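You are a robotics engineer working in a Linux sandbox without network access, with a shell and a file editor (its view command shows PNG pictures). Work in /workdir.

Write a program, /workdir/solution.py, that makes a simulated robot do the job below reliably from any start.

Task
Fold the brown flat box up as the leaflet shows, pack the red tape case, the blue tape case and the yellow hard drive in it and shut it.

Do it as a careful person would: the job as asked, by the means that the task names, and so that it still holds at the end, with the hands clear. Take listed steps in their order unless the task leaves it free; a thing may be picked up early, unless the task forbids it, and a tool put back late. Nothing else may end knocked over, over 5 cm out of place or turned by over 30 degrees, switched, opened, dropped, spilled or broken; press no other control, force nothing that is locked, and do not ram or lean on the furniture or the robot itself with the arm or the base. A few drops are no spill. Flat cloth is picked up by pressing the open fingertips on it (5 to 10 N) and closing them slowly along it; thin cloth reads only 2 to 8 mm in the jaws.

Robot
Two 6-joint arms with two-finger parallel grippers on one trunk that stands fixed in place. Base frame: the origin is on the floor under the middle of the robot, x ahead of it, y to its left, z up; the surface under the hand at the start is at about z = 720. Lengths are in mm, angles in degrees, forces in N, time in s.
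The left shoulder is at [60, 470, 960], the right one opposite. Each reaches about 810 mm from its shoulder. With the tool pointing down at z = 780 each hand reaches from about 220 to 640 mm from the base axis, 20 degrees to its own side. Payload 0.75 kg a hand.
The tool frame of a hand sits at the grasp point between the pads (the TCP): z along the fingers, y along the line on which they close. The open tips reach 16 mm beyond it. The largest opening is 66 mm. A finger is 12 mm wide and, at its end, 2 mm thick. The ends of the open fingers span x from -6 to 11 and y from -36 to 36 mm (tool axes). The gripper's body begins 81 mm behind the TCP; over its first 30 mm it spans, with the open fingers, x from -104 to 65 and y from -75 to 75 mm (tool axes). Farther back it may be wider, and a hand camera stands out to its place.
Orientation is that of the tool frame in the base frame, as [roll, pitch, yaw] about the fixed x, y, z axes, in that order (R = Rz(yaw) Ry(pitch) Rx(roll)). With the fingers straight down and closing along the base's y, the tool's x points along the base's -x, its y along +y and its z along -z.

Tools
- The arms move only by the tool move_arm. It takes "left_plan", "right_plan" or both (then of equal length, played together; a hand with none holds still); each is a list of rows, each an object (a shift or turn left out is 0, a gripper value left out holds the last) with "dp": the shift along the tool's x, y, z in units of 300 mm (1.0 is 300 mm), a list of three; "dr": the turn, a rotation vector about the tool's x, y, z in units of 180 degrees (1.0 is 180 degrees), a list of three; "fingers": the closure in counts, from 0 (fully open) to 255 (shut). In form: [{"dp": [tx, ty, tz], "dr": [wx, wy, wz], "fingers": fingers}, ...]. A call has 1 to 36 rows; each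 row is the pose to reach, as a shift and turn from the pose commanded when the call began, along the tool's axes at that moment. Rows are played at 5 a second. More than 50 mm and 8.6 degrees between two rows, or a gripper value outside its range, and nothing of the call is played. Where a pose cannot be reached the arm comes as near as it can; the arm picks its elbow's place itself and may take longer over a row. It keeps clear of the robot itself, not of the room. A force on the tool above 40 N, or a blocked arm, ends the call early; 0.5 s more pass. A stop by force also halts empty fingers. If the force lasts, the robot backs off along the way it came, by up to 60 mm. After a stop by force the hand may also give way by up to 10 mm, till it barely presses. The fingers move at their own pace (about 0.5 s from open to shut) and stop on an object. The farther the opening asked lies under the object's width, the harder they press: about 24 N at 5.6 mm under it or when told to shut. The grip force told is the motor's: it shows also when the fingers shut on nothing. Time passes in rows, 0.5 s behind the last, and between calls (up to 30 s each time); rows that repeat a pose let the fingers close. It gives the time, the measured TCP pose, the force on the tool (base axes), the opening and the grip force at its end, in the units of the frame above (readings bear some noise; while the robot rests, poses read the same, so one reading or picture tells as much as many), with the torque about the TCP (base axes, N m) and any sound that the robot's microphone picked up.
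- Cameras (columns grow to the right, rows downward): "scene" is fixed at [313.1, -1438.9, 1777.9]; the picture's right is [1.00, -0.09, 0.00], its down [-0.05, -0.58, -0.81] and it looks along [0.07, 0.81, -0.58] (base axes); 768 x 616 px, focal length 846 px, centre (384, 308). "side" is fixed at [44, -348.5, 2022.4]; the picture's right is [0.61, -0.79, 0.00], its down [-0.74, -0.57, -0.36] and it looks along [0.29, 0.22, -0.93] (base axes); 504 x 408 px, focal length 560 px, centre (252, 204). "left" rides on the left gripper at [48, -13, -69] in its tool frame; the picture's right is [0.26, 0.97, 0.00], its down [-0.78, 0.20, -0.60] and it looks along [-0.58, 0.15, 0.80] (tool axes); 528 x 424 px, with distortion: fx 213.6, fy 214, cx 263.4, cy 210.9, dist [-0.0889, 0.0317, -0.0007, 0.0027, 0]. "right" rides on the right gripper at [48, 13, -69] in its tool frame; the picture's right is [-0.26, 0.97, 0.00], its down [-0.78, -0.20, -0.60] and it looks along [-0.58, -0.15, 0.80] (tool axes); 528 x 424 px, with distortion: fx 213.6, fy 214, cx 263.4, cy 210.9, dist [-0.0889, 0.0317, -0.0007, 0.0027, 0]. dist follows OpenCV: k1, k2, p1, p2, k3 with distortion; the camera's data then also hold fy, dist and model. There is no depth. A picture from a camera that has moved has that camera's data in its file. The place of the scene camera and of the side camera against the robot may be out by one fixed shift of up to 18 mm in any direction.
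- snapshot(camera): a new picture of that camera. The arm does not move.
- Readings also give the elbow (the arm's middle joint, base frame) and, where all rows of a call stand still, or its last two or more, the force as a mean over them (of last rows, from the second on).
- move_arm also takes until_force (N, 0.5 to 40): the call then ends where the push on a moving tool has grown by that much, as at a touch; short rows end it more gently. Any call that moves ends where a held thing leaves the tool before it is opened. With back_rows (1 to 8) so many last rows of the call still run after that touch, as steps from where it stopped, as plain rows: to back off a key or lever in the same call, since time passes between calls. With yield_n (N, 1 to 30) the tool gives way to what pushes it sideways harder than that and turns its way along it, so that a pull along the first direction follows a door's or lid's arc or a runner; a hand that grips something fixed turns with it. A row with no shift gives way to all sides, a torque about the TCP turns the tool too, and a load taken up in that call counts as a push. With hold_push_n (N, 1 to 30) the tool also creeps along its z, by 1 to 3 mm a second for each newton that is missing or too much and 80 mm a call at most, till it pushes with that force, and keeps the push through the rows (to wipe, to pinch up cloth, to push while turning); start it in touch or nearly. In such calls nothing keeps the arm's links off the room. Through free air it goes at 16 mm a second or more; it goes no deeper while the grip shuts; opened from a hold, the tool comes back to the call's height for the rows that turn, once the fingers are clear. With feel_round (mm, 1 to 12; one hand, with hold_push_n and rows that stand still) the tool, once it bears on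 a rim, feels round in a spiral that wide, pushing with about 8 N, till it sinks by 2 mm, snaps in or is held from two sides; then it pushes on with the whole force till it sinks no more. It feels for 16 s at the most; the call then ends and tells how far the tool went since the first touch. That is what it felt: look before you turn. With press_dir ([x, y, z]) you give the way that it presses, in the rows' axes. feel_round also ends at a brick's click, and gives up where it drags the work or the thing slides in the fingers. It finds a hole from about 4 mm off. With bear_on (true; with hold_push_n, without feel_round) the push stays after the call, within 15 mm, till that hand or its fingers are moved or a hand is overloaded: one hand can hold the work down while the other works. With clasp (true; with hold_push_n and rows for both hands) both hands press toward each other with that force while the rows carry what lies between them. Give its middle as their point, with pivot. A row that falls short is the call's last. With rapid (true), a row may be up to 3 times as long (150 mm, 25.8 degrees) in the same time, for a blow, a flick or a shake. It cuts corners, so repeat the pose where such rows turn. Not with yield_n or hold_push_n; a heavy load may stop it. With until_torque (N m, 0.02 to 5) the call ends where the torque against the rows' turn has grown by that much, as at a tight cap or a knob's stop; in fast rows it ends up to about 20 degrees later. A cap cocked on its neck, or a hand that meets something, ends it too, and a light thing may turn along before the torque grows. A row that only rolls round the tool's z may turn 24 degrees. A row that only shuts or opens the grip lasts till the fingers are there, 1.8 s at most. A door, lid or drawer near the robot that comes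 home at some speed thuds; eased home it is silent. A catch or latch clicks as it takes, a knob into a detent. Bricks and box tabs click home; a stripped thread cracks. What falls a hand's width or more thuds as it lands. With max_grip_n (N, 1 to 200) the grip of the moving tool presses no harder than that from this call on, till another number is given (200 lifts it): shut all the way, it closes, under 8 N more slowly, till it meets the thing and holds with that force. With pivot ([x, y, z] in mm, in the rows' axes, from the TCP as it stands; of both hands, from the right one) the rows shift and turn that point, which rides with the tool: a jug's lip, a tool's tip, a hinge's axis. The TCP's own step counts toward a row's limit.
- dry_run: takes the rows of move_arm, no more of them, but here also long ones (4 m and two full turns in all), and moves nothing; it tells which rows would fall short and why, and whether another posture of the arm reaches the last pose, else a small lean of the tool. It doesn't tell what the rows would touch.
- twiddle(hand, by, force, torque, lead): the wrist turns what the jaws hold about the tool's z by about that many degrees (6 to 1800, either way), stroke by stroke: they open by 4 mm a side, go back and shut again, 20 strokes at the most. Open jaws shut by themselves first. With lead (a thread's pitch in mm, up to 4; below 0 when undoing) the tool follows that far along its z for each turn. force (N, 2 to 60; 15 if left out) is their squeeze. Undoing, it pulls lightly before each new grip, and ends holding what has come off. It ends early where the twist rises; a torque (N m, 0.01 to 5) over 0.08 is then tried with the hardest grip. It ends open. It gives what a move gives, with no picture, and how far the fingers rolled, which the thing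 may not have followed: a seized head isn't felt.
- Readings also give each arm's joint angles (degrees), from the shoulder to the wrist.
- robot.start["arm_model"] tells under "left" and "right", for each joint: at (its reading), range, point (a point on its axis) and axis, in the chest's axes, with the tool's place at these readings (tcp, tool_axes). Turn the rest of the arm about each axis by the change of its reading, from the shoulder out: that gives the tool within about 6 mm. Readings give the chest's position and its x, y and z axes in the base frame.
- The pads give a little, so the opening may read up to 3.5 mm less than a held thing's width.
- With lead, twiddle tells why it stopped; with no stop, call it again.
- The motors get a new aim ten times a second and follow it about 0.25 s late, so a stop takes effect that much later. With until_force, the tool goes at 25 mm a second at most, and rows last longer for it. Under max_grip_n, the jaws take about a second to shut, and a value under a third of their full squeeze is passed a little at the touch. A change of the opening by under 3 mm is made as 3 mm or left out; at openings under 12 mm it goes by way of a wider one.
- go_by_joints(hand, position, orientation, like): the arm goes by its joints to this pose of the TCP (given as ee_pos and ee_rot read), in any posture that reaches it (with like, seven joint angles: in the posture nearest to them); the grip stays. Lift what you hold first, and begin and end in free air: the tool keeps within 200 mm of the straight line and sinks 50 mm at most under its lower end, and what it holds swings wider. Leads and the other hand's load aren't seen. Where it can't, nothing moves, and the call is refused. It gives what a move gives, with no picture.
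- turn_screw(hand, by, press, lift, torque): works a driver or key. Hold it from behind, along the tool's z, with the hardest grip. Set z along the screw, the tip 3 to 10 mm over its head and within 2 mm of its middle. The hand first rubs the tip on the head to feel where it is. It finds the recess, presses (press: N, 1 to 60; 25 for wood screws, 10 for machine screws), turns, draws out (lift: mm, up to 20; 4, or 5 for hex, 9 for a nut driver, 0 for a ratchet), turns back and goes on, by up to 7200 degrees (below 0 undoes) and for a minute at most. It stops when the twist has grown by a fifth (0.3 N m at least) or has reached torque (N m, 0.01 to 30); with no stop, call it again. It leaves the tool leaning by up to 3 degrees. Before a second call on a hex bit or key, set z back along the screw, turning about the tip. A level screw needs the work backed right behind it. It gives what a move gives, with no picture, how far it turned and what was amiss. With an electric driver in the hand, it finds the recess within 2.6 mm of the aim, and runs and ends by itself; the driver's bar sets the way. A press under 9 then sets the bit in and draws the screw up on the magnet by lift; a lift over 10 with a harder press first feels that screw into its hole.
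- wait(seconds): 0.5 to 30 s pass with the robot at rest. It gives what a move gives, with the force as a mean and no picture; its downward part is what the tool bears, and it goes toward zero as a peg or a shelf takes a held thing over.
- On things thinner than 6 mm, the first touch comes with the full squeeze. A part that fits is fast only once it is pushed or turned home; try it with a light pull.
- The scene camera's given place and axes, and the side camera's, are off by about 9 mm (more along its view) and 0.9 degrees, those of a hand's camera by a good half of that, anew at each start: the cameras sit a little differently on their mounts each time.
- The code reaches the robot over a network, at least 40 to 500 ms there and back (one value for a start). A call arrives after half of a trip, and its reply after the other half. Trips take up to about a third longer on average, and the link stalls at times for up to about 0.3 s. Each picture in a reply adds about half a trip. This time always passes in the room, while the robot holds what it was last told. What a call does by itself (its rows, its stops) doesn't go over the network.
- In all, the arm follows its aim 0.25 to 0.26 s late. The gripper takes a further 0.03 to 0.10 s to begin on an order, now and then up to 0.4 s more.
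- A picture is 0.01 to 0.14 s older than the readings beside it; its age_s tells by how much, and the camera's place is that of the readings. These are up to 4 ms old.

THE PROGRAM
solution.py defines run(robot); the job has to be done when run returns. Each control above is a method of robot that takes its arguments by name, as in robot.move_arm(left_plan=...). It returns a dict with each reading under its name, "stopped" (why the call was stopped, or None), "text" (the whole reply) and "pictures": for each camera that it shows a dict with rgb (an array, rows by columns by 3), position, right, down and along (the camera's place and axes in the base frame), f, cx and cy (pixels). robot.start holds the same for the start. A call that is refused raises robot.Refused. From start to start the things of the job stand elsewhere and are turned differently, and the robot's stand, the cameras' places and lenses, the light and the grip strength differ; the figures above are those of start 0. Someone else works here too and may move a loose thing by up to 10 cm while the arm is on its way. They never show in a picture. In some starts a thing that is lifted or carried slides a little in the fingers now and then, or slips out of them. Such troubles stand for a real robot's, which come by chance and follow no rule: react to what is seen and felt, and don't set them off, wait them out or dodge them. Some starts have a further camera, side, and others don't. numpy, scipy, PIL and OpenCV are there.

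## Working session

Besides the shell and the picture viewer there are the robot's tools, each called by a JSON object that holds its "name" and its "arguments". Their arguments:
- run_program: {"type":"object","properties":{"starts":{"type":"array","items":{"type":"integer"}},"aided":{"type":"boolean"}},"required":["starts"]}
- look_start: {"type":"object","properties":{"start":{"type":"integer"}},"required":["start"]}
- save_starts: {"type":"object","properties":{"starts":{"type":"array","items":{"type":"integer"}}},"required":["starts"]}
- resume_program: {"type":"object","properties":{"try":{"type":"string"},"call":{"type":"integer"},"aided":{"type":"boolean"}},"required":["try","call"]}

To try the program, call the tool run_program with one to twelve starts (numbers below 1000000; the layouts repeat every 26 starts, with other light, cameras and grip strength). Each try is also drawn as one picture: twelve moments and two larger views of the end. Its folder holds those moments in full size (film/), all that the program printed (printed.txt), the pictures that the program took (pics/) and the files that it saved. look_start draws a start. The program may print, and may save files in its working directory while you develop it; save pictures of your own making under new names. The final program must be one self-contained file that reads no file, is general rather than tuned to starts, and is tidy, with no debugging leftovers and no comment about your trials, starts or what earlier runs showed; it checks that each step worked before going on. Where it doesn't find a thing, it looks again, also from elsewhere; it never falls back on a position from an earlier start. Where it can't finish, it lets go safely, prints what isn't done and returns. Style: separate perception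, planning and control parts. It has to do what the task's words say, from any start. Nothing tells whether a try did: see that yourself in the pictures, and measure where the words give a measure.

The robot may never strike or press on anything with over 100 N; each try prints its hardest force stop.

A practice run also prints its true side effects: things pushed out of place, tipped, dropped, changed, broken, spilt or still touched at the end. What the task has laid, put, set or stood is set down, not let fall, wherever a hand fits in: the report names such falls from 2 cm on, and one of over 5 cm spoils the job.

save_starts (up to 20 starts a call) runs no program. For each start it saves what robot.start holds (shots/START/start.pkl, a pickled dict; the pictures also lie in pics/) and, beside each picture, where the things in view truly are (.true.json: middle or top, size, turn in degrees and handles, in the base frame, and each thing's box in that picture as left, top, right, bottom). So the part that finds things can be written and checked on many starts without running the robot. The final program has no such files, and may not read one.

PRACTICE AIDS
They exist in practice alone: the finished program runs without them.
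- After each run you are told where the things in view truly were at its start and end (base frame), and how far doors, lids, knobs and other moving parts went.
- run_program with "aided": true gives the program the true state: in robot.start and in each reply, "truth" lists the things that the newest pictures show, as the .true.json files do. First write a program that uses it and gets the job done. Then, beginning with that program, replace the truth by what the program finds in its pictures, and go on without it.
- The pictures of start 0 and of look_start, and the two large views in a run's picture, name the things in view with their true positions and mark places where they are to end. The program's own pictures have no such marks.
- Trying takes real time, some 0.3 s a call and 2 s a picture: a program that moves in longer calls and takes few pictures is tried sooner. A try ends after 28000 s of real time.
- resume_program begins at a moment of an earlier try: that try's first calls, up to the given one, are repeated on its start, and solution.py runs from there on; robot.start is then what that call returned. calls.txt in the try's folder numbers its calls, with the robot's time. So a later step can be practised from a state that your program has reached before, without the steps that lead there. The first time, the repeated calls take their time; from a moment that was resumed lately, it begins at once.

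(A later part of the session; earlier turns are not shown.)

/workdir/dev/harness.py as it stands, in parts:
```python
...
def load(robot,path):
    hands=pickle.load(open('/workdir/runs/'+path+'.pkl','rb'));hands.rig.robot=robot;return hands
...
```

```bash
cd /workdir; cat src/80_fold.py
```

```text
# ======================================================================================================
# The job
# ======================================================================================================

SQUEEZE, EDGE_PINCH = 8, 13
SETTING = 8.0       # seconds for which a crease is held bent, so that it springs back less


def spring_back(angle):
    """Where a crease comes to rest after it has been bent to this angle."""
    return max(0.62 * angle - 8, 0.0)


class Folder(Worker):
    """The folding steps of the leaflet."""

    # ---- sides, wings and the tuck flap

    def fold_flap(self, name, goal, end):
        def attempt():
            plan = self.hands.prepare(Step(list(flap_plans(name, self.scene.bend(name), end))))
            self.roll_flap(plan.side, plan.style, name, end)
            self.eyes.look_at_box(touched=[name])

        self.until(lambda: self.scene.bend(name) >= goal, attempt, f"fold the {name} up", 9)

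    def roll_flap(self, side, jaws, name, end):
        arm, length, rest = self.rig.arms[side], flap_length(name), max(self.scene.bend(name), 0.0)
        start = flap_start(jaws, length, rest)
        self.hands.land(side, start.moved(self.scene.box), press=12 if rest <= FLAT else 14)
        try:
            if rest <= FLAT:
                self.lift_flat_flap(side, jaws, length, rest)
            else:
                self.turn_raised_flap(side, flap_roll(jaws, length, rest, start.gap - 5, end))
        except Mishap as mishap:
            print(f"the {name}: {mishap}")
        arm.wanted_gap = arm.gap
        keys = flap_release(jaws, inv(self.scene.box) @ arm.pose, min(arm.gap, OPEN))
        self.rig.follow(side, self.hands.on_box(keys), max_grip_n=200)
        self.hands.rise(side)

    def lift_flat_flap(self, side, jaws, length, rest):
        arm = self.rig.arms[side]
        self.rig.grip(side, 0, force=EDGE_PINCH, rows=1)
        if arm.gap < length - 14:
            raise Mishap("the finger missed the edge")
        keys = self.hands.on_box(flap_roll(jaws, length, rest, arm.gap, 180).values())
        out = (self.scene.box @ jaws.crease)[:3, 0]
        shift = pose(out * ((apply(arm.pose, TIP) - apply(keys[0].pose, TIP)) @ out))
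        self.scene.box, keys = shift @ self.scene.box, [key.moved(shift) for key in keys]
        self.rig.follow(side, keys[:4], turn=5, fingers=False)
        self.rig.follow(side, keys[4:], turn=5, fingers=False, max_grip_n=SQUEEZE)

    def turn_raised_flap(self, side, roll):
        tight = lambda low, high, by: self.hands.on_box([key._replace(gap=key.gap - by) for angle, key in roll.items()
                                                         if low <= angle < high])
        self.rig.follow(side, tight(0, 113, 5), turn=5, max_grip_n=SQUEEZE)
        if max(roll) >= 113:
            self.rig.follow(side, tight(113, 180, 2.5), max_grip_n=200)
            self.rig.call("wait", seconds=SETTING)

    # ---- the ears

    def ear_step(self, name):
        return Step(list(ear_plans(name, self.angles[name])), HOLDS)

    def fold_ears(self):
        def attempt():
            plan = self.hands.prepare(self.ear_step(name))
            way = lambda *span: self.hands.on_box(ear_way(name, plan.style, np.linspace(*span)))
            keys = way(self.angles[name] - 8, EAR_END, 14)
            self.rig.grip(plan.side, EAR_GAP, rows=1)
            self.rig.follow(plan.side, [keys[0].above(HOVER + 10), keys[0].above(15)], step=20)
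            self.rig.follow(plan.side, keys, dwell=10)
            back = way(EAR_END, 62, 5)
            self.rig.follow(plan.side, back + [back[-1].above(HOVER + 10)], step=20)
            self.angles[name] = 78.0
            self.eyes.look_at_box(touched=[name])

        if any(self.angles[name] < 62 for name in EARS):
            self.hands.make_room([self.ear_step(name) for name in EARS])
        for name in sorted(EARS, key=lambda name: "front" in name):
            self.until(lambda: self.angles[name] >= 62, attempt, f"turn the {name} in", 4)
        self.hands.let_go()

    # ---- the front

    def front_locked(self):
        return self.angles["front"] > 80 and self.scene.bend("top") > 165

    def close_front(self):
        def attempt():
            self.fold_flap("top", 56, 122)
            steps = [Step(list(front_plans(max(self.angles["front"], 27))), REAR_HOLDS)]
            if self.angles["front"] < 16:
                steps.append(Step(list(front_lift_plans(self.scene.bend("top"))), REAR_HOLDS))
            if min(step.choose(self.scene)[2] for step in steps) < 5:
                self.hands.make_room(steps)
            self.until(lambda: self.angles["front"] >= 16, self.lift_front, "lift the front wall", 3)
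            rest = self.angles["front"]
            self.roll_front(self.hands.prepare(Step(list(front_plans(rest)), REAR_HOLDS)).style, rest)
            self.eyes.look_at_box(touched=["front", "top", "inner"])

        self.until(self.front_locked, attempt, "lock the front wall", 5)

    def lift_front(self):
        top = self.scene.bend("top")
        jaws = self.hands.prepare(Step(list(front_lift_plans(top)), REAR_HOLDS)).style
        keys = self.hands.on_box(front_lift(jaws, top))
        self.rig.grip("left", keys[0].gap, rows=1)
        self.rig.follow("left", [backed_off(keys[0], 60), keys[0]], step=15)
        self.rig.grip("left", 0)
        self.rig.follow("left", keys[1:] + keys[-1:] * 5 + [keys[4], backed_off(keys[3], 0)], step=8, fingers=False)
        self.rig.grip("left", 34, rows=2)
        self.rig.follow("left", [backed_off(keys[3], 50)], step=20, fingers=False)
        self.angles["front"] = 28.0
        self.eyes.look_at_box(touched=["front", "top"])

    def roll_front(self, jaws, rest):
        hands, rig, side = self.hands, self.rig, "left"
        keys, squeeze = hands.on_box(front_raise(jaws, rest) + front_roll(jaws)), Squeeze.of(jaws)
        rig.grip(side, OPEN, rows=1)
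        rig.follow(side, keys[:2], step=20)
        rig.settle(side, 2.0)
        rig.follow(side, keys[2:], step=8)
        rig.follow(side, hands.on_box(squeeze.down), step=4, dwell=2)
        rig.heard = ""
        rig.follow(side, hands.on_box(squeeze.shut), step=3, dwell=3)
        for _ in range(4):
            if rig.arms[side].gap > 13:
                rig.follow(side, hands.on_box(squeeze.rock), step=4, dwell=2)
        rig.follow(side, hands.on_box(squeeze.seat), step=4, dwell=2)
        rig.grip(side, 0, force=12)
        self.clicked = "click" in rig.heard
        self.angles.update(front=90.0, top=85.0, inner=95.0)
        rig.follow(side, [rig.arms[side].key.above(2)])
        rig.grip(side, 30, rows=2)
        hands.rise(side, 30)

    # ---- the back wall and the lid

    def square_back_ears(self):
        def attempt():
            plan = self.hands.prepare(Step(list(ear_squaring_plans(name, self.angles[name])), HOLDS))
            way = lambda *span: self.hands.on_box(ear_squaring(name, plan.style, np.linspace(*span)))
            end = next(ends)
            keys = way(self.angles[name] - 16, end, 10)
            self.hands.land(plan.side, keys[0], within=2)
            self.rig.follow(plan.side, keys[1:])
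            self.rig.settle(plan.side, 2)
            back = way(end, 76, 6)
            self.rig.follow(plan.side, back + [back[-1].above(HOVER)], step=20)
            self.angles[name] = 92.0
            self.eyes.look_at_box(touched=[name])

        for name in ("right back ear", "left back ear"):
            ends = iter(SQUARE_END + np.array([0, 7, 12]))
            self.until(lambda: self.angles[name] >= 87, attempt, f"square the {name}", 3)

    def raise_lid(self):
        def attempt():
            rest = self.angles["back"]
            plan = self.hands.prepare(Step(list(lid_lift_plans(rest)), HOLDS))
            side, end = plan.side, plan.style[3]
            way = lambda *span: self.hands.on_box(lid_lift(plan.style, np.linspace(*span)))
            first = way(rest, rest, 1)[0]._replace(push=NO_PUSH)
            self.rig.grip(side, first.gap, rows=1)
            self.rig.follow(side, [backed_off(first, HOVER), first], step=20)
            self.rig.grip(side, 0, force=16)
            self.rig.follow(side, way(rest, end, 12)[1:], step=20, fingers=False, dwell=10)
            back = [key._replace(push=NO_PUSH) for key in way(end, spring_back(end), 5)]
            self.rig.follow(side, back, step=20, fingers=False)
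            self.rig.grip(side, first.gap, rows=2)
            self.rig.follow(side, [backed_off(back[-1], 45)], step=20)
            self.angles["back"] = spring_back(end)
            self.eyes.look_at_box(touched=["back", "lid"])

        self.until(lambda: self.angles["back"] > 25, attempt, "raise the back wall", 3)
        self.hands.let_go()

    def lid_turn(self):
        return self.angles["back"] + self.angles["lid"]

    def lower_lid(self):
        hands, rig, rest, right = self.hands, self.rig, self.lid_turn(), self.rig.arms["right"]
        jaws = hands.prepare(Step(list(lid_sweep_plans(rest)), list(stop_plans(self.angles["tuck"])))).style
        way = lambda *span: hands.on_box(lid_sweep(jaws, np.linspace(*span)))
        keys, plan, stop = way(rest - 22, 142, 16), hands.hold, rig.arms["left"].key.above(0)
        rig.grip("right", 0, rows=1)
        rig.follow("right", [backed_off(keys[0], 110), keys[0].above(0), *keys[1:]], step=15)
        hands.hold = None
        rig.follow("left", [stop, stop.above(4), backed_off(stop.above(4), 70)], step=20)
        aim = AJAR - 6
        for _ in range(4):
            rig.follow("right", way(aim, aim, 1), step=4)
            turn = turn_under(jaws, inv(self.scene.box) @ right.pose, right.gap)
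            if AJAR - 7 < turn < AJAR + 2:
                break
            aim += AJAR - 3 - turn
        self.angles.update(back=90.0, lid=turn - 90)
        print("turn", turn)
        self.eyes.look_at_box(touched=["lid", "tuck"])
        self.tuck_in(plan.style, jaws)

    def tuck_in(self, jaws, sweeping):
        """The left hand bends the tuck flap in against the right one, and takes the lid down with it."""
        rig, rest, turn, box = self.rig, self.angles["tuck"], self.lid_turn(), self.scene.box
        left, right, across, extra = rig.arms["left"], rig.arms["right"], box[:3, 1], 0.0
        backstop = right.key

        def push(*keys, **options):
            keys = [key.moved(pose(across * extra) @ box) for key in keys]
            stops = [backstop._replace(push=-across * (key.push @ across) - 3 * UP) for key in keys]
            rig.follow_both({"left": keys, "right": stops}, step=5, **options)

        clear = on_tuck(jaws, turn, rest - 30, 16).moved(box)
        rig.grip("left", clear.gap, rows=1)
        rig.follow("left", [backed_off(clear, 30), clear], step=20)
        rig.settle("left", 2.5)
        push(on_tuck(jaws, turn, rest, 16), on_tuck(jaws, turn, (rest + TUCK_IN) / 2, 16, (-9, -3)),
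             on_tuck(jaws, AJAR, TUCK_IN, 0, (-11, -3)), dwell=2)
        for _ in range(3):
            short = (right.miss - left.miss) @ across - extra
            print("short", short)
            if short < 2.5:
                break
            extra += short
            push(on_tuck(jaws, AJAR, TUCK_IN, 0, (-11, -3)))
        for _ in range(3):
            push(on_tuck(jaws, TUCKED, TUCK_IN, 0, (-11, -6)))
            if left.miss[2] < 7:
                break
            extra += 4
            push(on_tuck(jaws, AJAR, TUCK_IN, 0, (-11, -3)))
        key, home = left.key.above(0), on_shut_lid(jaws).moved(box)
        behind = self.hands.on_box(lid_sweep(sweeping, [TUCKED - 3]))[0]
        rig.follow_both({"left": [key.above(2), backed_off(key.above(2), 34)], "right": [backstop.above(0), behind]})
        rig.grip("left", 0)
        rig.follow("left", [home.above(42), home.above(24)], step=20)
        rig.follow("left", [home.above(12).pressing(6), home.pressing(14)], step=5)
        rig.call("wait", seconds=30)
        rig.follow("right", [right.key.above(0), backed_off(right.key, 45)])
        self.release_lid("left")

    def release_lid(self, side):
        self.hands.rise(side)
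        self.angles.update(back=88.0, lid=91.0, tuck=88.0)
        self.eyes.look_at_box(touched=["back", "lid", "tuck"])

    def press_lid(self):
        plan = self.hands.prepare(Step(list(lid_press_plans())))
        key = self.hands.on_box(plan.keys)[-1]
        self.rig.grip(plan.side, 0, rows=1)
        self.rig.follow(plan.side, [key.above(HOVER + 25), key.above(35)], step=20)
        self.rig.follow(plan.side, [key.above(20).pressing(6), key.pressing(14)], step=5)
        self.rig.call("wait", seconds=20)
        self.release_lid(plan.side)


HOLDS = list(hold_plans([(0, 0), (0, -45), (0, 45), (45, 0), (-45, 0)]))
REAR_HOLDS = list(hold_plans([(0, 30), (0, 48), (40, 40), (-40, 40)], ["right"]))
```

```bash
cd /workdir; cat dev/harness.py dev/calib.py dev/see.py dev/cam.py dev/t_leaf.py dev/layouts.py dev/build.py dev/last.sh
```

```text
"""dev harness: truth in place of perception, logging, save/load"""
import sys,pickle,traceback,time
import sol
from sol import *
np.set_printoptions(precision=1,suppress=True,linewidth=220)
NAMES={'front wall':'front','wall top':'top','inner wall':'inner','back wall':'back','lid flap':'tuck','right lid wing':'right wing','left lid wing':'left wing',
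 'sideR':'right side','sideL':'left side','fearR':'right front ear','fearL':'left front ear','bearR':'right back ear','bearL':'left back ear','wingR':'right wing','wingL':'left wing'}
def short(n): return ''.join(w[0] for w in n.split()) if ' ' in n else n[:2]
def things(truth):
    return {NAMES.get(n,n):t for t in truth or [] for n in [t['name'].replace('brown flat box ','').replace('brown flat ','')]}
def hinge_mid(n):
    p=PANELS[n];ax=np.abs(p.axis);on=p.outline[np.abs((p.outline-p.hinge)@ax[::-1])<1]@ax
    return np.r_[np.array(p.hinge)*ax[::-1]+ax*(on.max()+on.min())/2,1.5]
class DevRig(Rig):
    calls=0;verbose=True
    def __init__(s,robot):
        super().__init__(robot);s.known={};s.now={};s.shots=[];s.take(robot.start)
    def take(s,r):
        s.now=things(r.get('truth'));s.known.update(s.now)
    def call(s,name,**kw):
        s.calls+=1;r=super().call(name,**kw);s.last=r;s.take(r);s.t=r.get('t',getattr(s,'t',0))
        for l in r['text'].split('\n'):
            if l and not l.startswith(('t:','left_','right_','chest','left joints','right joints','taken','stops so far')): print('TEXT',s.calls,l[:200])
        for side in SIDES:
          if side+'_plan' in kw and s.verbose and name=='move_arm' and apply(s.arms[side].pose,TIP)[2]<TABLE+s.verbose: s.report(side,len(kw[side+'_plan']))
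        return r
    def log(s,side,r,tag=''):
        a=s.arms[side];c=joints_for(side,a.command,a.q);T=tool_pose(side,a.q)
        Jr=np.array([rotvec(tool_pose(side,a.q+d)[:3,:3]@T[:3,:3].T) for d in np.eye(6)*1e-3]).T*1e3
        tau=jacobian(side,a.q,np.zeros(3)).T@a.force*np.degrees(1e-3)+Jr.T@np.array(r[side+'_torque'])
        s.__dict__.setdefault('data',[]).append(dict(tag=tag,side=side,cmd=c,q=a.q.copy(),tau=tau,F=a.force.copy(),aim=a.aim.copy(),sense=a.sense.copy(),load=a.load.copy(),push=a.push.copy()))
    def true_angles(s): return {n:s.known[n]['now'] for n in CREASES if n in s.known}
    def true_box(s):
        b=s.known['box'];x=np.array([*b['centre'][:2],b['yaw']]);F=panel_poses({**dict.fromkeys(CREASES,0.),**s.true_angles()})
        ns=[n for n in CREASES if 'pivot' in s.now.get(n,{}) and 'wing' not in n and 'ear' not in n]
        if len(ns)>2 and 'box' in s.now:
            P=np.array([apply(F[n],hinge_mid(n)) for n in ns]+[[0,0,1.5]]);Q=np.array([s.now[n]['pivot'] for n in ns]+[b['centre']])
            x=least_squares(lambda x:(apply(lying(x),P)-Q)[:,:2].ravel(),x).x
        return lying(x)
    def state(s):
        b=s.known.get('box',{});a=s.true_angles();last=getattr(s,'shown',{});ch={n:v for n,v in a.items() if abs(v-last.get(n,0))>=2.5};s.shown={**last,**ch}
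        return 'box %s %s%s %s'%([int(v) for v in b.get('centre',[])[:2]],b.get('yaw'),' tilt%s'%b['tilt'] if b.get('tilt') else '',' '.join('%s=%.0f'%(short(n),v) for n,v in ch.items()))
    def report(s,side,n):
        if 'box' not in s.known: return
        a=s.arms[side];B=s.true_box();f=lambda v:'[%s]'%' '.join('%.0f'%x for x in v)
        print('%d %s%d tip %s miss %s F %s gap %.0f | %s'%(s.calls,side[0],n,f(apply(inv(B)@a.pose,TIP)),f(a.miss@B[:3,:3]),f(a.force@B[:3,:3]),a.gap,s.state()))
class TruthEyes:
    def __init__(s,rig,scene,record=False): s.rig=rig;s.scene=scene;s.record=record
    def look_at_box(s,touched=()):
        rig=s.rig
        for cam in (('left','right','scene','side') if s.record else ('side',)):
            p=rig.picture(cam)
            if s.record: rig.shots.append((rig.calls,cam,p,{k:(a.q.copy(),a.gap) for k,a in rig.arms.items()},rig.true_box(),rig.true_angles()))
        s.scene.box=rig.true_box();s.scene.angles.update(rig.true_angles())
        for n,t in rig.known.items():
            if n in ITEM_SIZES: s.scene.items[n]=lying([*t['centre'][:2],t['yaw']],t['foot_top_z'][0])
            if n=='small work board': s.scene.bystanders['board']=Block(lying([*t['centre'][:2],t['yaw']],726),BOARD_SIZE/2)
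        if touched: print(rig.calls,'look',rig.state())
    def look_for_items(s):
        s.look_at_box();S=s.scene;S.packed[:]=[n for n,T in S.items.items() if (np.abs((inv(S.box)@T)[:2,3])<[100,75]).all()]
        print(s.rig.calls,'items',*['%s %s'%(n[0],np.r_[(inv(S.box)@T)[:3,3],wrap(place_of(inv(S.box)@T)[2],180)].round()) for n,T in S.items.items() if n in S.packed])
def setup(robot,offsets=None,record=False):
    rig=DevRig(robot);rig.verbose=45;scene=Scene();eyes=TruthEyes(rig,scene,record)
    for k,v in (offsets or {}).items(): rig.arms[k].offset=v
    return Hands(rig,eyes,scene)
def save(hands,name):
    rig=hands.rig;r,shots=rig.robot,rig.shots;rig.robot=None;rig.shots=[];pickle.dump(hands,open(name+'.pkl','wb'));rig.robot=r
    if shots: pickle.dump(shots,open(name+'_shots.pkl','wb'))
    print('saved',name,'at call',rig.calls,'t',rig.t)
def load(robot,path):
    hands=pickle.load(open('/workdir/runs/'+path+'.pkl','rb'));hands.rig.robot=robot;return hands
def guard(main):
    def run(robot):
        try: main(robot)
        except Exception: traceback.print_exc(file=sys.stdout)
        print(' '*3000)
    return run
from see import *
from ctl import *
from clear import *
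class Calibration:
    """Joint offsets and camera mounts, fitted to pictures of the flat blank."""
    def __init__(s,start):
        s.mount={k:inv(read_pose(start,k))@cam_pose(start['pictures'][k]) for k in SIGN}
        for k in SIGN: s.mount[k][:3,3]=[48,13*SIGN[k],-69]
        s.mount.update({k:cam_pose(p) for k,p in start['pictures'].items() if k not in SIGN})
        s.shift={k:np.zeros(6) for k in s.mount};s.offset={k:np.zeros(6) for k in SIGN};s.seen=[];s.places=[]
    def camera(s,name,q=None,offset=None,shift=None):
        T=s.mount[name]@delta(s.shift[name] if shift is None else shift)
        return fk(name,q+(s.offset[name] if offset is None else offset))@T if name in SIGN else T
    def add(s,name,q,T,H):
        C=np.linalg.inv(H+1e-6*np.eye(6))+np.diag(np.repeat([.5,.1] if name in SIGN else [.3,.02],3)**2)
        s.seen.append((name,q,T,np.linalg.cholesky(np.linalg.inv(C)).T,len(s.places)-1))
    def solve(s):
        names=list(s.mount);n=len(names)
        def split(x): return dict(zip(names,x[:6*n].reshape(-1,6))),dict(zip(SIGN,x[6*n:6*n+12].reshape(2,6))),x[6*n+12:].reshape(-1,3)
        spread=np.concatenate([np.repeat([3.5,.35] if k in SIGN else [12,.7],3) for k in names]+[np.full(12,1.5)])
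        def res(x):
            shift,offset,places=split(x)
            return np.concatenate([x[:len(spread)]/spread]+[W@twist(inv(box_pose(*places[i])@T)@s.camera(k,q,offset.get(k),shift[k])) for k,q,T,W,i in s.seen])
        x=np.concatenate([s.shift[k] for k in names]+[s.offset[k] for k in SIGN]+s.places)
        r=least_squares(res,x,loss='soft_l1',f_scale=2.)
        s.shift,s.offset,places=split(r.x);s.places=list(places)
        return np.sqrt((r.fun[len(spread):].reshape(-1,6)**2).mean(1))
def survey_poses(side,cal,B,count,other):
    rng=np.random.default_rng(1);found=[];DOWN=np.diag([-1.,1,-1]);p=other
    for _ in range(1500):
        pos=[rng.uniform(300,450),B[1,3]+SIGN[side]*-rng.uniform(-60,220),rng.uniform(850,940)]
        R=from_rotvec([SIGN[side]*rng.uniform(-15,50),rng.uniform(-25,15),0])@rz(rng.uniform(-90,90))@DOWN
        q=reachable(side,pose(pos,R),12.)
        if q is None or q[4]<20 or abs(q[3])>80: continue
        P,r=arm_points(side,q,66)
        if P[:,0].max()>560 or (block_distance(P,*STAND)-r).min()<30: continue
        uv,z=project(p,inv(B)@cal.camera(side,q),EDGE_P)
        n=(in_view(p,uv,z,15)&(uv[:,1]<190+110*(abs(uv[:,0]-263)<70))).sum()
        found.append((n,q))
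        if len(found)>300: break
    found.sort(key=lambda f:-f[0]);Q=np.array([q for n,q in found[:max(len(found)//3,count)]]);w=np.array([2,2,2,1.5,1.5,1]);chosen=[Q[0]]
    while len(chosen)<count: chosen.append(Q[np.min([np.linalg.norm((Q-c)*w,axis=1) for c in chosen],0).argmax()])
    return sorted(chosen,key=lambda q:q[5])
PARK={k:pose([300,-SIGN[k]*400,1000],np.diag([-1.,1,-1])) for k in SIGN}
def calibrate(rig,start,count=7):
    cal=Calibration(start);x,y,yaw,sc=find_blank([(p,cam_pose(p)) for p in start['pictures'].values()]);cal.places.append(np.array([x,y,yaw],float))
    def take(name,p=None):
        p=p or rig.look(name);q=rig.arm[name].q.copy() if name in SIGN else None
        T,H,n=Picture(p).fit_blank(inv(box_pose(*cal.places[-1]))@cal.camera(name,q))
        if n>50: cal.add(name,q,T,H);cal.solve()
        return n
    take('right',start['pictures']['right'])
    rig.jump('right',PARK['right'])
    for side in ('left','right'):
        ns=[]
        for q in survey_poses(side,cal,box_pose(*cal.places[-1]),count,start['pictures'][side]):
            rig.jump(side,fk(side,q),q);ns.append(take(side))
        print(side,ns)
        if side=='left':
            rig.jump(side,PARK[side]);print([take(k) for k in cal.mount if k not in SIGN])
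    print('res',cal.solve().round(1));print('place',cal.places,'\noffset',cal.offset,'\nshift',cal.shift)
    for k in SIGN: rig.arm[k].offset=cal.offset[k]
    return cal
from box import *
from scipy.optimize import least_squares
from scipy.ndimage import map_coordinates
EDGE_P,EDGE_N=blank_edge()
def delta(x): return pose(x[:3],from_rotvec(x[3:6]))
def twist(T): return np.r_[T[:3,3],rotvec(T[:3,:3])]
def cardness(rgb):
    rgb=rgb.astype('f4');r,g,b=rgb[...,0],rgb[...,1],rgb[...,2]
    warm=np.clip(((r-b)/(r+30)-.13)/.12,0,1)*np.clip(((g-b)/np.maximum(r-b,1)-.25)/.15,0,1)
    return warm*np.clip((r-50)/50,0,1)
def in_view(p,uv,z,m=0):
    h,w=p['rgb'].shape[:2];return (z>15)&(uv[...,0]>=m)&(uv[...,0]<w-m)&(uv[...,1]>=m)&(uv[...,1]<h-m)
def find_blank(views,res=5.):
    """Coarse place of the flat blank from (picture, camera pose) pairs: x, y, yaw, score."""
    xs=np.arange(-100,1050,res);ys=np.arange(-850,650,res);X,Y=np.meshgrid(xs,ys,indexing='ij')
    G=np.stack([X,Y,np.full_like(X,TABLE+CARD)],-1);total=np.zeros(X.shape,'f4');weight=np.zeros(X.shape,'f4')
    for p,T in views:
        uv,z=project(p,T,G);rgb=cv2.remap(cv2.blur(p['rgb'],(3,3)),uv[...,0].astype('f4'),uv[...,1].astype('f4'),cv2.INTER_LINEAR)
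        w=in_view(p,uv,z)*np.where(rgb.max(2)<45,.25,1.)
        total+=w*(2*cardness(rgb)-1);weight+=w
    score=(total/np.maximum(weight,1)).astype('f4')
    k=np.arange(-66,67)*res;K=np.stack([*np.meshgrid(k,k,indexing='ij'),np.zeros((133,133))],-1);best=(-9,)
    for yaw in range(0,360,4):
        m=on_blank(K@rz(yaw)).astype('u1');ring=cv2.dilate(m,np.ones((11,11),'u1'))-m
        c=cv2.filter2D(score,-1,(m/m.sum()-ring/ring.sum()).astype('f4'),borderType=cv2.BORDER_CONSTANT)
        i,j=np.unravel_index(c.argmax(),c.shape)
        if c[i,j]>best[0]: best=(float(c[i,j]),xs[i],ys[j],yaw)
    return best[1],best[2],best[3],best[0]
class Picture:
    def __init__(s,p):
        s.p=p;rgb=cv2.GaussianBlur(p['rgb'].astype('f4'),(0,0),.8)
        s.lum=.6*rgb[...,0]+.4*rgb[...,1];s.warm=(rgb[...,0]-rgb[...,2])/(rgb.sum(2)+30)
    def outline(s,T,P,N,reach):
        """Where the bright card ends near the points P, searched along their normals in the picture."""
        uv,z=project(s.p,T,P);t=project(s.p,T,P+np.cross([0,0,1],N))[0]-uv
        n=np.c_[t[:,1],-t[:,0]]/(np.linalg.norm(t,axis=1)[:,None]+1e-9);n*=np.sign(((project(s.p,T,P+N)[0]-uv)*n).sum(1))[:,None]
        k=np.arange(-reach,reach+.01,.5);Q=uv[:,None]+k[None,:,None]*n[:,None]
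        f=lambda im,o:map_coordinates(im,[Q[...,1]+o*n[:,None,1],Q[...,0]+o*n[:,None,0]],order=1,mode='nearest')
        g=f(s.lum,-.75)-f(s.lum,.75);a,b=f(s.lum,-3),f(s.lum,3.5)
        ok=(f(s.warm,-3)>.06)&(b>.13*a)&(b<.75*a)
        i=np.clip((g*ok).argmax(1),1,len(k)-2);r=np.arange(len(P));g0,g1,g2=g[r,i-1],g[r,i],g[r,i+1]
        sub=np.clip((g0-g2)/(2*np.minimum(g0-2*g1+g2,-1e-6)),-1,1)*.5
        return uv+(k[i]+sub)[:,None]*n,n,ok[r,i]&(g1>10)&in_view(s.p,uv,z,6)
    def fit_blank(s,T,reaches=(30,20,12,6,3,2.5),slack=(30,5)):
        """Camera pose in the blank's frame, its information matrix and the number of outline points that agree."""
        T0=T;prior=1/np.repeat(slack,3)
        for reach in reaches:
            m,n,g=s.outline(T,EDGE_P,EDGE_N,reach)
            if g.sum()<20: return T,np.zeros((6,6)),0
            res=lambda x:((project(s.p,T@delta(x),EDGE_P[g])[0]-m[g])*n[g]).sum(1)
            for _ in range(4):
                r=res(np.zeros(6));J=np.array([res(d)-r for d in np.eye(6)*1e-3]).T*1e3
                w=1/(1+(r/(reach/5))**2)/(reach/5)**2;H=J.T@(J*w[:,None])
                T=T@delta(-np.linalg.solve(H+np.diag(prior**2),J.T@(w*r)+prior**2*twist(inv(T0)@T)))
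        return T,H/8,int((np.abs(res(np.zeros(6)))<.8).sum())
from kin import *
import cv2
def cam_pose(p):
    R=np.array([p['right'],p['down'],p['along']],float).T
    u,_,vt=np.linalg.svd(R); return pose(p['position'],u@vt)
def project(p,T,P):
    X=(np.asarray(P,float)-T[:3,3])@T[:3,:3]
    z=np.maximum(X[...,2],1e-3); x=X[...,0]/z; y=X[...,1]/z
    if 'dist' in p and p['dist'] is not None:
        k1,k2,p1,p2,k3=p['dist']; r2=x*x+y*y; r2c=np.minimum(r2,4.0)
        g=1+r2c*(k1+r2c*(k2+r2c*k3))
        x,y=x*g+2*p1*x*y+p2*(r2+2*x*x),y*g+p1*(r2+2*y*y)+2*p2*x*y
    return np.stack([p['f']*x+p['cx']-.5,p.get('fy',p['f'])*y+p['cy']-.5],-1),X[...,2]
def ortho(p,T,B,xr,yr,res,z):
    xs=np.arange(xr[0],xr[1],res); ys=np.arange(yr[0],yr[1],res)
    X,Y=np.meshgrid(xs,ys,indexing='ij')
    P=apply(B,np.stack([X,Y,np.full_like(X,z)],-1))
    uv,d=project(p,T,P)
    return cv2.remap(p['rgb'],uv[...,0].astype('f4'),uv[...,1].astype('f4'),cv2.INTER_CUBIC)
from see import *
import pickle,json
np.set_printoptions(precision=1,suppress=True,linewidth=200)
def quad(p):
    rgb=cv2.GaussianBlur(p['rgb'],(0,0),1).astype('f4');r,g,b=rgb[...,0],rgb[...,1],rgb[...,2]
    m=((r>130)&((r-b)/r<.27)).astype('u1');m=cv2.morphologyEx(m,cv2.MORPH_OPEN,np.ones((3,3)))
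    m=cv2.morphologyEx(m,cv2.MORPH_CLOSE,np.ones((5,5)))
    cs,_=cv2.findContours(m,cv2.RETR_EXTERNAL,cv2.CHAIN_APPROX_NONE);c=max(cs,key=cv2.contourArea);h=cv2.convexHull(c)
    return cv2.approxPolyDP(h,8,True)[:,0].astype(float)
for s in (2,5,13,15,16,21,23,0,3,7,10,18):
    d=pickle.load(open(f'../shots/{s}/start.pkl','rb'));T={}
    for t in json.load(open(f'../shots/{s}/pics/000_side.true.json'))['things']: T[t['name']]=t
    b=T['brown flat box'];B=box_pose(*b['centre'][:2],b['yaw'])
    p=d['pictures']['side'];Tc,H,n=Picture(p).fit_blank(inv(B)@cam_pose(p));q=quad(p)
    p2=d['pictures']['scene'];Tc2,H,n=Picture(p2).fit_blank(inv(B)@cam_pose(p2));q2=quad(p2)
    def ray(p,T,u): return T[:3,3],unit(T[:3,:3]@[(u[0]+.5-p['cx'])/p['f'],(u[1]+.5-p['cy'])/p['f'],1])
    unit=lambda v:v/np.linalg.norm(v);out=[]
    for u in q:
        best=[]
        for v in q2:
            (a,da),(c,dc)=ray(p,B@Tc,u),ray(p2,B@Tc2,v);t=np.linalg.lstsq(np.c_[da,-dc],c-a,rcond=None)[0];X=a+da*t[0];Y=c+dc*t[1]
            if 700<X[2]<1100: best.append((np.linalg.norm(X-Y),(X+Y)/2))
        if best and min(best,key=lambda z:z[0])[0]<10: out.append(min(best,key=lambda z:z[0])[1])
    print(s,b['centre'][:2],b['yaw'],len(q),len(q2),*[o.round(0) for o in out])
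import json,glob,numpy as np
def layout(n):
    T={}
    for f in glob.glob('/workdir/shots/%d/pics/*.true.json'%n):
        d=json.load(open(f))
        for t in (d if isinstance(d,list) else [v for v in d.values() if isinstance(v,list) and v and isinstance(v[0],dict)][0]): T[t['name']]=t
    return T
if __name__=='__main__':
    from box import *
    for n in range(26):
        T=layout(n);b=T['brown flat box'];B=box_pose(*b['centre'][:2],b['yaw']);w=T.get('small work board') or T['blue tape case']
        W=box_pose(*w['centre'][:2],w['yaw']);C=apply(inv(B)@W,[[sx*70,sy*130,0] for sx in (1,-1) for sy in (1,-1)])
        d=lambda k,p:np.linalg.norm((np.array(p)[:2]-SHOULDER[k][:2]))
        it=[T[k]['centre'] for k in ('red tape case','blue tape case','yellow hard drive') if k in T]
        print(n,'box',b['centre'][:2],(b['yaw']%360)-180,'board',w['centre'][:2],w['yaw'],'nearest y %.0f'%C[:,1].max(),'| L,R floor %.0f %.0f front %.0f %.0f'%(d('left',b['centre']),d('right',b['centre']),d('left',apply(B,[0,-120,0])),d('right',apply(B,[0,-120,0]))),'items L',[int(d('left',p)) for p in it],'R',[int(d('right',p)) for p in it])
import glob,sys
parts=[open(f).read().rstrip('\n') for f in sorted(glob.glob('/workdir/src/*.py'))]
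text='\n\n\n'.join(p.lstrip('\n') for p in parts)+'\n'
open('/workdir/dev/sol.py','w').write(text)
if len(sys.argv)>1: open('/workdir/solution.py','w').write(text)
#!/bin/bash
d=$(ls -d /workdir/runs/* | tail -${1:-1} | head -1); echo $d; grep -v '^ *$' $d/printed.txt | cut -c1-${2:-260}
```

```bash
cd /workdir; ls runs; ls -la runs/*/*_shots.pkl; cat dev/v1.py dev/v2.py dev/v3.py; cat start0/pics/000_left.json; python3 -c "
import json;d=json.load(open('shots/0/pics/000_scene.true.json'));print([ (t['name']) for t in d['things']])"
```

```text
003_start20
004_start20
005_start20
006_start20
007_start17
008_start17
009_start17
010_start17
011_start17
012_start17
013_start17
014_start17
015_start17
016_start17
017_start17
018_start17
019_start17
020_start17
021_start17
022_start17
023_start17
024_start17
025_start17
026_start17
027_start17
028_start17
029_start17
030_start17
031_start17
032_start17
033_start17
034_start17
035_start17
036_start17
037_start17
038_start0
038_start13
038_start5
038_start9
039_start17
040_start17
041_start17
042_start17
043_start17
044_start17
045_start17
046_start17
-rw-r--r-- 1 agent agent 77813072 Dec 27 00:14 runs/021_start17/sides_shots.pkl
-rw-r--r-- 1 agent agent 60896046 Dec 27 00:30 runs/024_start17/ears_shots.pkl
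-rw-r--r-- 1 agent agent 91345828 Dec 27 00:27 runs/024_start17/sides_shots.pkl
-rw-r--r-- 1 agent agent 40597481 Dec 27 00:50 runs/028_start17/top_shots.pkl
-rw-r--r-- 1 agent agent 20298905 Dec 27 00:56 runs/030_start17/held_shots.pkl
-rw-r--r-- 1 agent agent 50746734 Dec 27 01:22 runs/032_start17/ears_shots.pkl
-rw-r--r-- 1 agent agent 71046724 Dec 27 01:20 runs/032_start17/sides_shots.pkl
-rw-r--r-- 1 agent agent 33831289 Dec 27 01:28 runs/033_start17/top_shots.pkl
-rw-r--r-- 1 agent agent 16915809 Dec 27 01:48 runs/034_start17/lift_shots.pkl
-rw-r--r-- 1 agent agent 27065097 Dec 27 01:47 runs/034_start17/top_shots.pkl
-rw-r--r-- 1 agent agent  3383425 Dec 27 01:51 runs/035_start17/front_shots.pkl
-rw-r--r-- 1 agent agent  6766521 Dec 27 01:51 runs/035_start17/lock_shots.pkl
-rw-r--r-- 1 agent agent  3383425 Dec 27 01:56 runs/036_start17/r140_shots.pkl
-rw-r--r-- 1 agent agent  3383425 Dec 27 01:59 runs/037_start17/front_shots.pkl
-rw-r--r-- 1 agent agent  3383425 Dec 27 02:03 runs/039_start17/front_shots.pkl
-rw-r--r-- 1 agent agent 20298905 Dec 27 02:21 runs/040_start17/tuck_shots.pkl
-rw-r--r-- 1 agent agent 54129865 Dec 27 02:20 runs/040_start17/wings_shots.pkl
-rw-r--r-- 1 agent agent 10149617 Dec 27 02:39 runs/042_start17/lid_shots.pkl
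-rw-r--r-- 1 agent agent 10149617 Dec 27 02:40 runs/042_start17/shut_shots.pkl
-rw-r--r-- 1 agent agent 47363673 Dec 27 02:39 runs/042_start17/square_shots.pkl
-rw-r--r-- 1 agent agent 10149617 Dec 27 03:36 runs/043_start17/lowered_shots.pkl
-rw-r--r-- 1 agent agent 40597481 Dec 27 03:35 runs/043_start17/packed_shots.pkl
-rw-r--r-- 1 agent agent 71045345 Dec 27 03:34 runs/043_start17/raised_shots.pkl
-rw-r--r-- 1 agent agent  6766521 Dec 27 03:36 runs/043_start17/shut_shots.pkl
-rw-r--r-- 1 agent agent 16915809 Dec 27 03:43 runs/044_start17/shut_shots.pkl
-rw-r--r-- 1 agent agent 16915809 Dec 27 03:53 runs/046_start17/shut_shots.pkl
import pickle,cv2,numpy as np,sys
rows=[]
for s in map(int,sys.argv[1:]):
    d=pickle.load(open(f'/workdir/shots/{s}/start.pkl','rb'))['pictures']
    rows.append(np.hstack([cv2.resize(d[k]['rgb'],(400,320),interpolation=cv2.INTER_AREA) for k in('scene','left','right')]))
cv2.imwrite('/workdir/viz/m.png',np.vstack(rows)[...,::-1])
from harness import *
shots=[s for f in ('032_start17/sides','032_start17/ears','034_start17/lift','040_start17/wings','043_start17/raised','043_start17/packed') for s in pickle.load(open(f'/workdir/runs/{f}_shots.pkl','rb'))]
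groups=[shots[i:i+4] for i in range(0,len(shots),4)];print(len(groups))
tiles=[]
for i in map(int,sys.argv[1:]):
    g=groups[i];B=g[0][4];side=min(SIDES,key=lambda k:np.linalg.norm(tool_pose(k,g[0][3][k][0])[:3,3]-B[:3,3]))
    for s in g:
        if s[1]==side: tiles.append(cv2.resize(s[2]['rgb'],(396,318),interpolation=cv2.INTER_AREA));cv2.putText(tiles[-1],'%d %s'%(i,side),(3,310),0,.5,(0,255,0))
cv2.imwrite('/workdir/viz/m.png',np.vstack([np.hstack(tiles[i:i+4]) for i in range(0,len(tiles),4)])[...,::-1])
import pickle,cv2,numpy as np
from see import *
from layouts import layout
np.set_printoptions(precision=2,suppress=True,linewidth=200)
im=np.full((700,1400,3),255,'u1');im2=im.copy()
def put(c,col,x0,r=2): cv2.circle(im,(int(x0+250+c[0]*200),int(350-c[1]*170)),r,col,-1)
rng=np.random.default_rng(0);stats=[]
for s in range(26):
    d=pickle.load(open(f'../shots/{s}/start.pkl','rb'));T=layout(s);b=T['brown flat box'];B=box_pose(*b['centre'][:2],b['yaw'])
    for k,p in d['pictures'].items():
        Tc,H,n=Picture(p).fit_blank(inv(B)@cam_pose(p))
        if n<60: continue
        def cols(P):
            uv,z=project(p,B@Tc,P);ok=in_view(p,uv,z,3);c=cv2.blur(p['rgb'],(2,2))[uv[ok,1].round().astype(int),uv[ok,0].round().astype(int)].astype(float);return c[c.max(1)>45]
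        ch=lambda c:np.c_[np.log((c[:,0]+6)/(c[:,1]+6)),np.log((c[:,1]+6)/(c[:,2]+6))]
        card=cols(apply(B,EDGE_P-8*EDGE_N));tab=cols(apply(B,EDGE_P+10*EDGE_N));c0,t0=np.median(ch(card),0),np.median(ch(tab),0);stats.append([*c0,*t0,*(c0-t0),np.median(card[:,1])/np.median(tab[:,1])])
        for c in ch(card)[::40]: put(c-t0,(0,120,200),0,1)
        for c in ch(tab)[::40]: put(c-t0,(90,90,90),0,1)
        for nme,col in (('red tape case',(0,0,255)),('blue tape case',(255,0,0)),('yellow hard drive',(0,200,200))):
            if nme in T:
                t=T[nme];h=np.array([39,26]) if 'tape' in nme else np.array([44,23]);P=np.array([[sx*(h[0]-3),v*(h[1]-3),8] for sx in(1,-1) for v in(-.7,0,.7)])
                for c in ch(cols(P@rz(t['yaw']).T+t['centre'])): put(c-t0,col,700,2)
        put(c0-t0,(0,120,200),700,2)
S=np.array(stats);print(len(S));print(np.percentile(S,[0,10,50,90,100],axis=0))
for x0 in(0,700):
    cv2.line(im,(x0+250,0),(x0+250,700),0);cv2.line(im,(x0,350),(x0+700,350),0)
    for v in(-1,-.5,.5,1,1.5): put((v,0),(0,0,0),x0,3);put((0,v),(0,0,0),x0,3)
cv2.imwrite('../viz/m.png',im)
{"position": [349.6, 117.5, 1034.5], "right": [-0.2534, 0.9673, 0.01], "down": [0.782, 0.1988, 0.5906], "along": [0.5694, 0.1575, -0.8068], "f": 213.6, "cx": 263.4, "cy": 210.9, "fy": 214.0, "dist": [-0.0889, 0.0317, -0.0007, 0.0027, 0], "model": "radial", "age_s": 0.045}['brown flat box', 'red tape case', 'brown flat box inside', 'blue tape case', 'yellow hard drive', 'small work board', 'brown flat box inner wall', 'brown flat box wall top', 'brown flat box right side', 'brown flat box front wall', 'brown flat box right front ear', 'brown flat box right back ear', 'brown flat box back wall', 'brown flat box left front ear', 'brown flat box right lid wing', 'brown flat box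 left side']
```

View /workdir/start0/pics/000_scene.png

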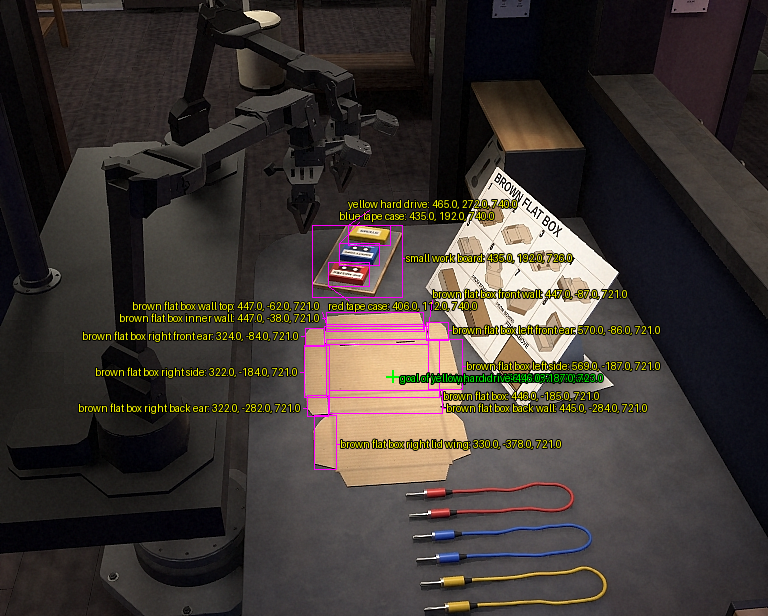

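```bash
cd /workdir/dev; python3 v2.py 1 5 9 14 22 26 30 35 42 48 55 62 68 74 80 86
```

```text
90
```

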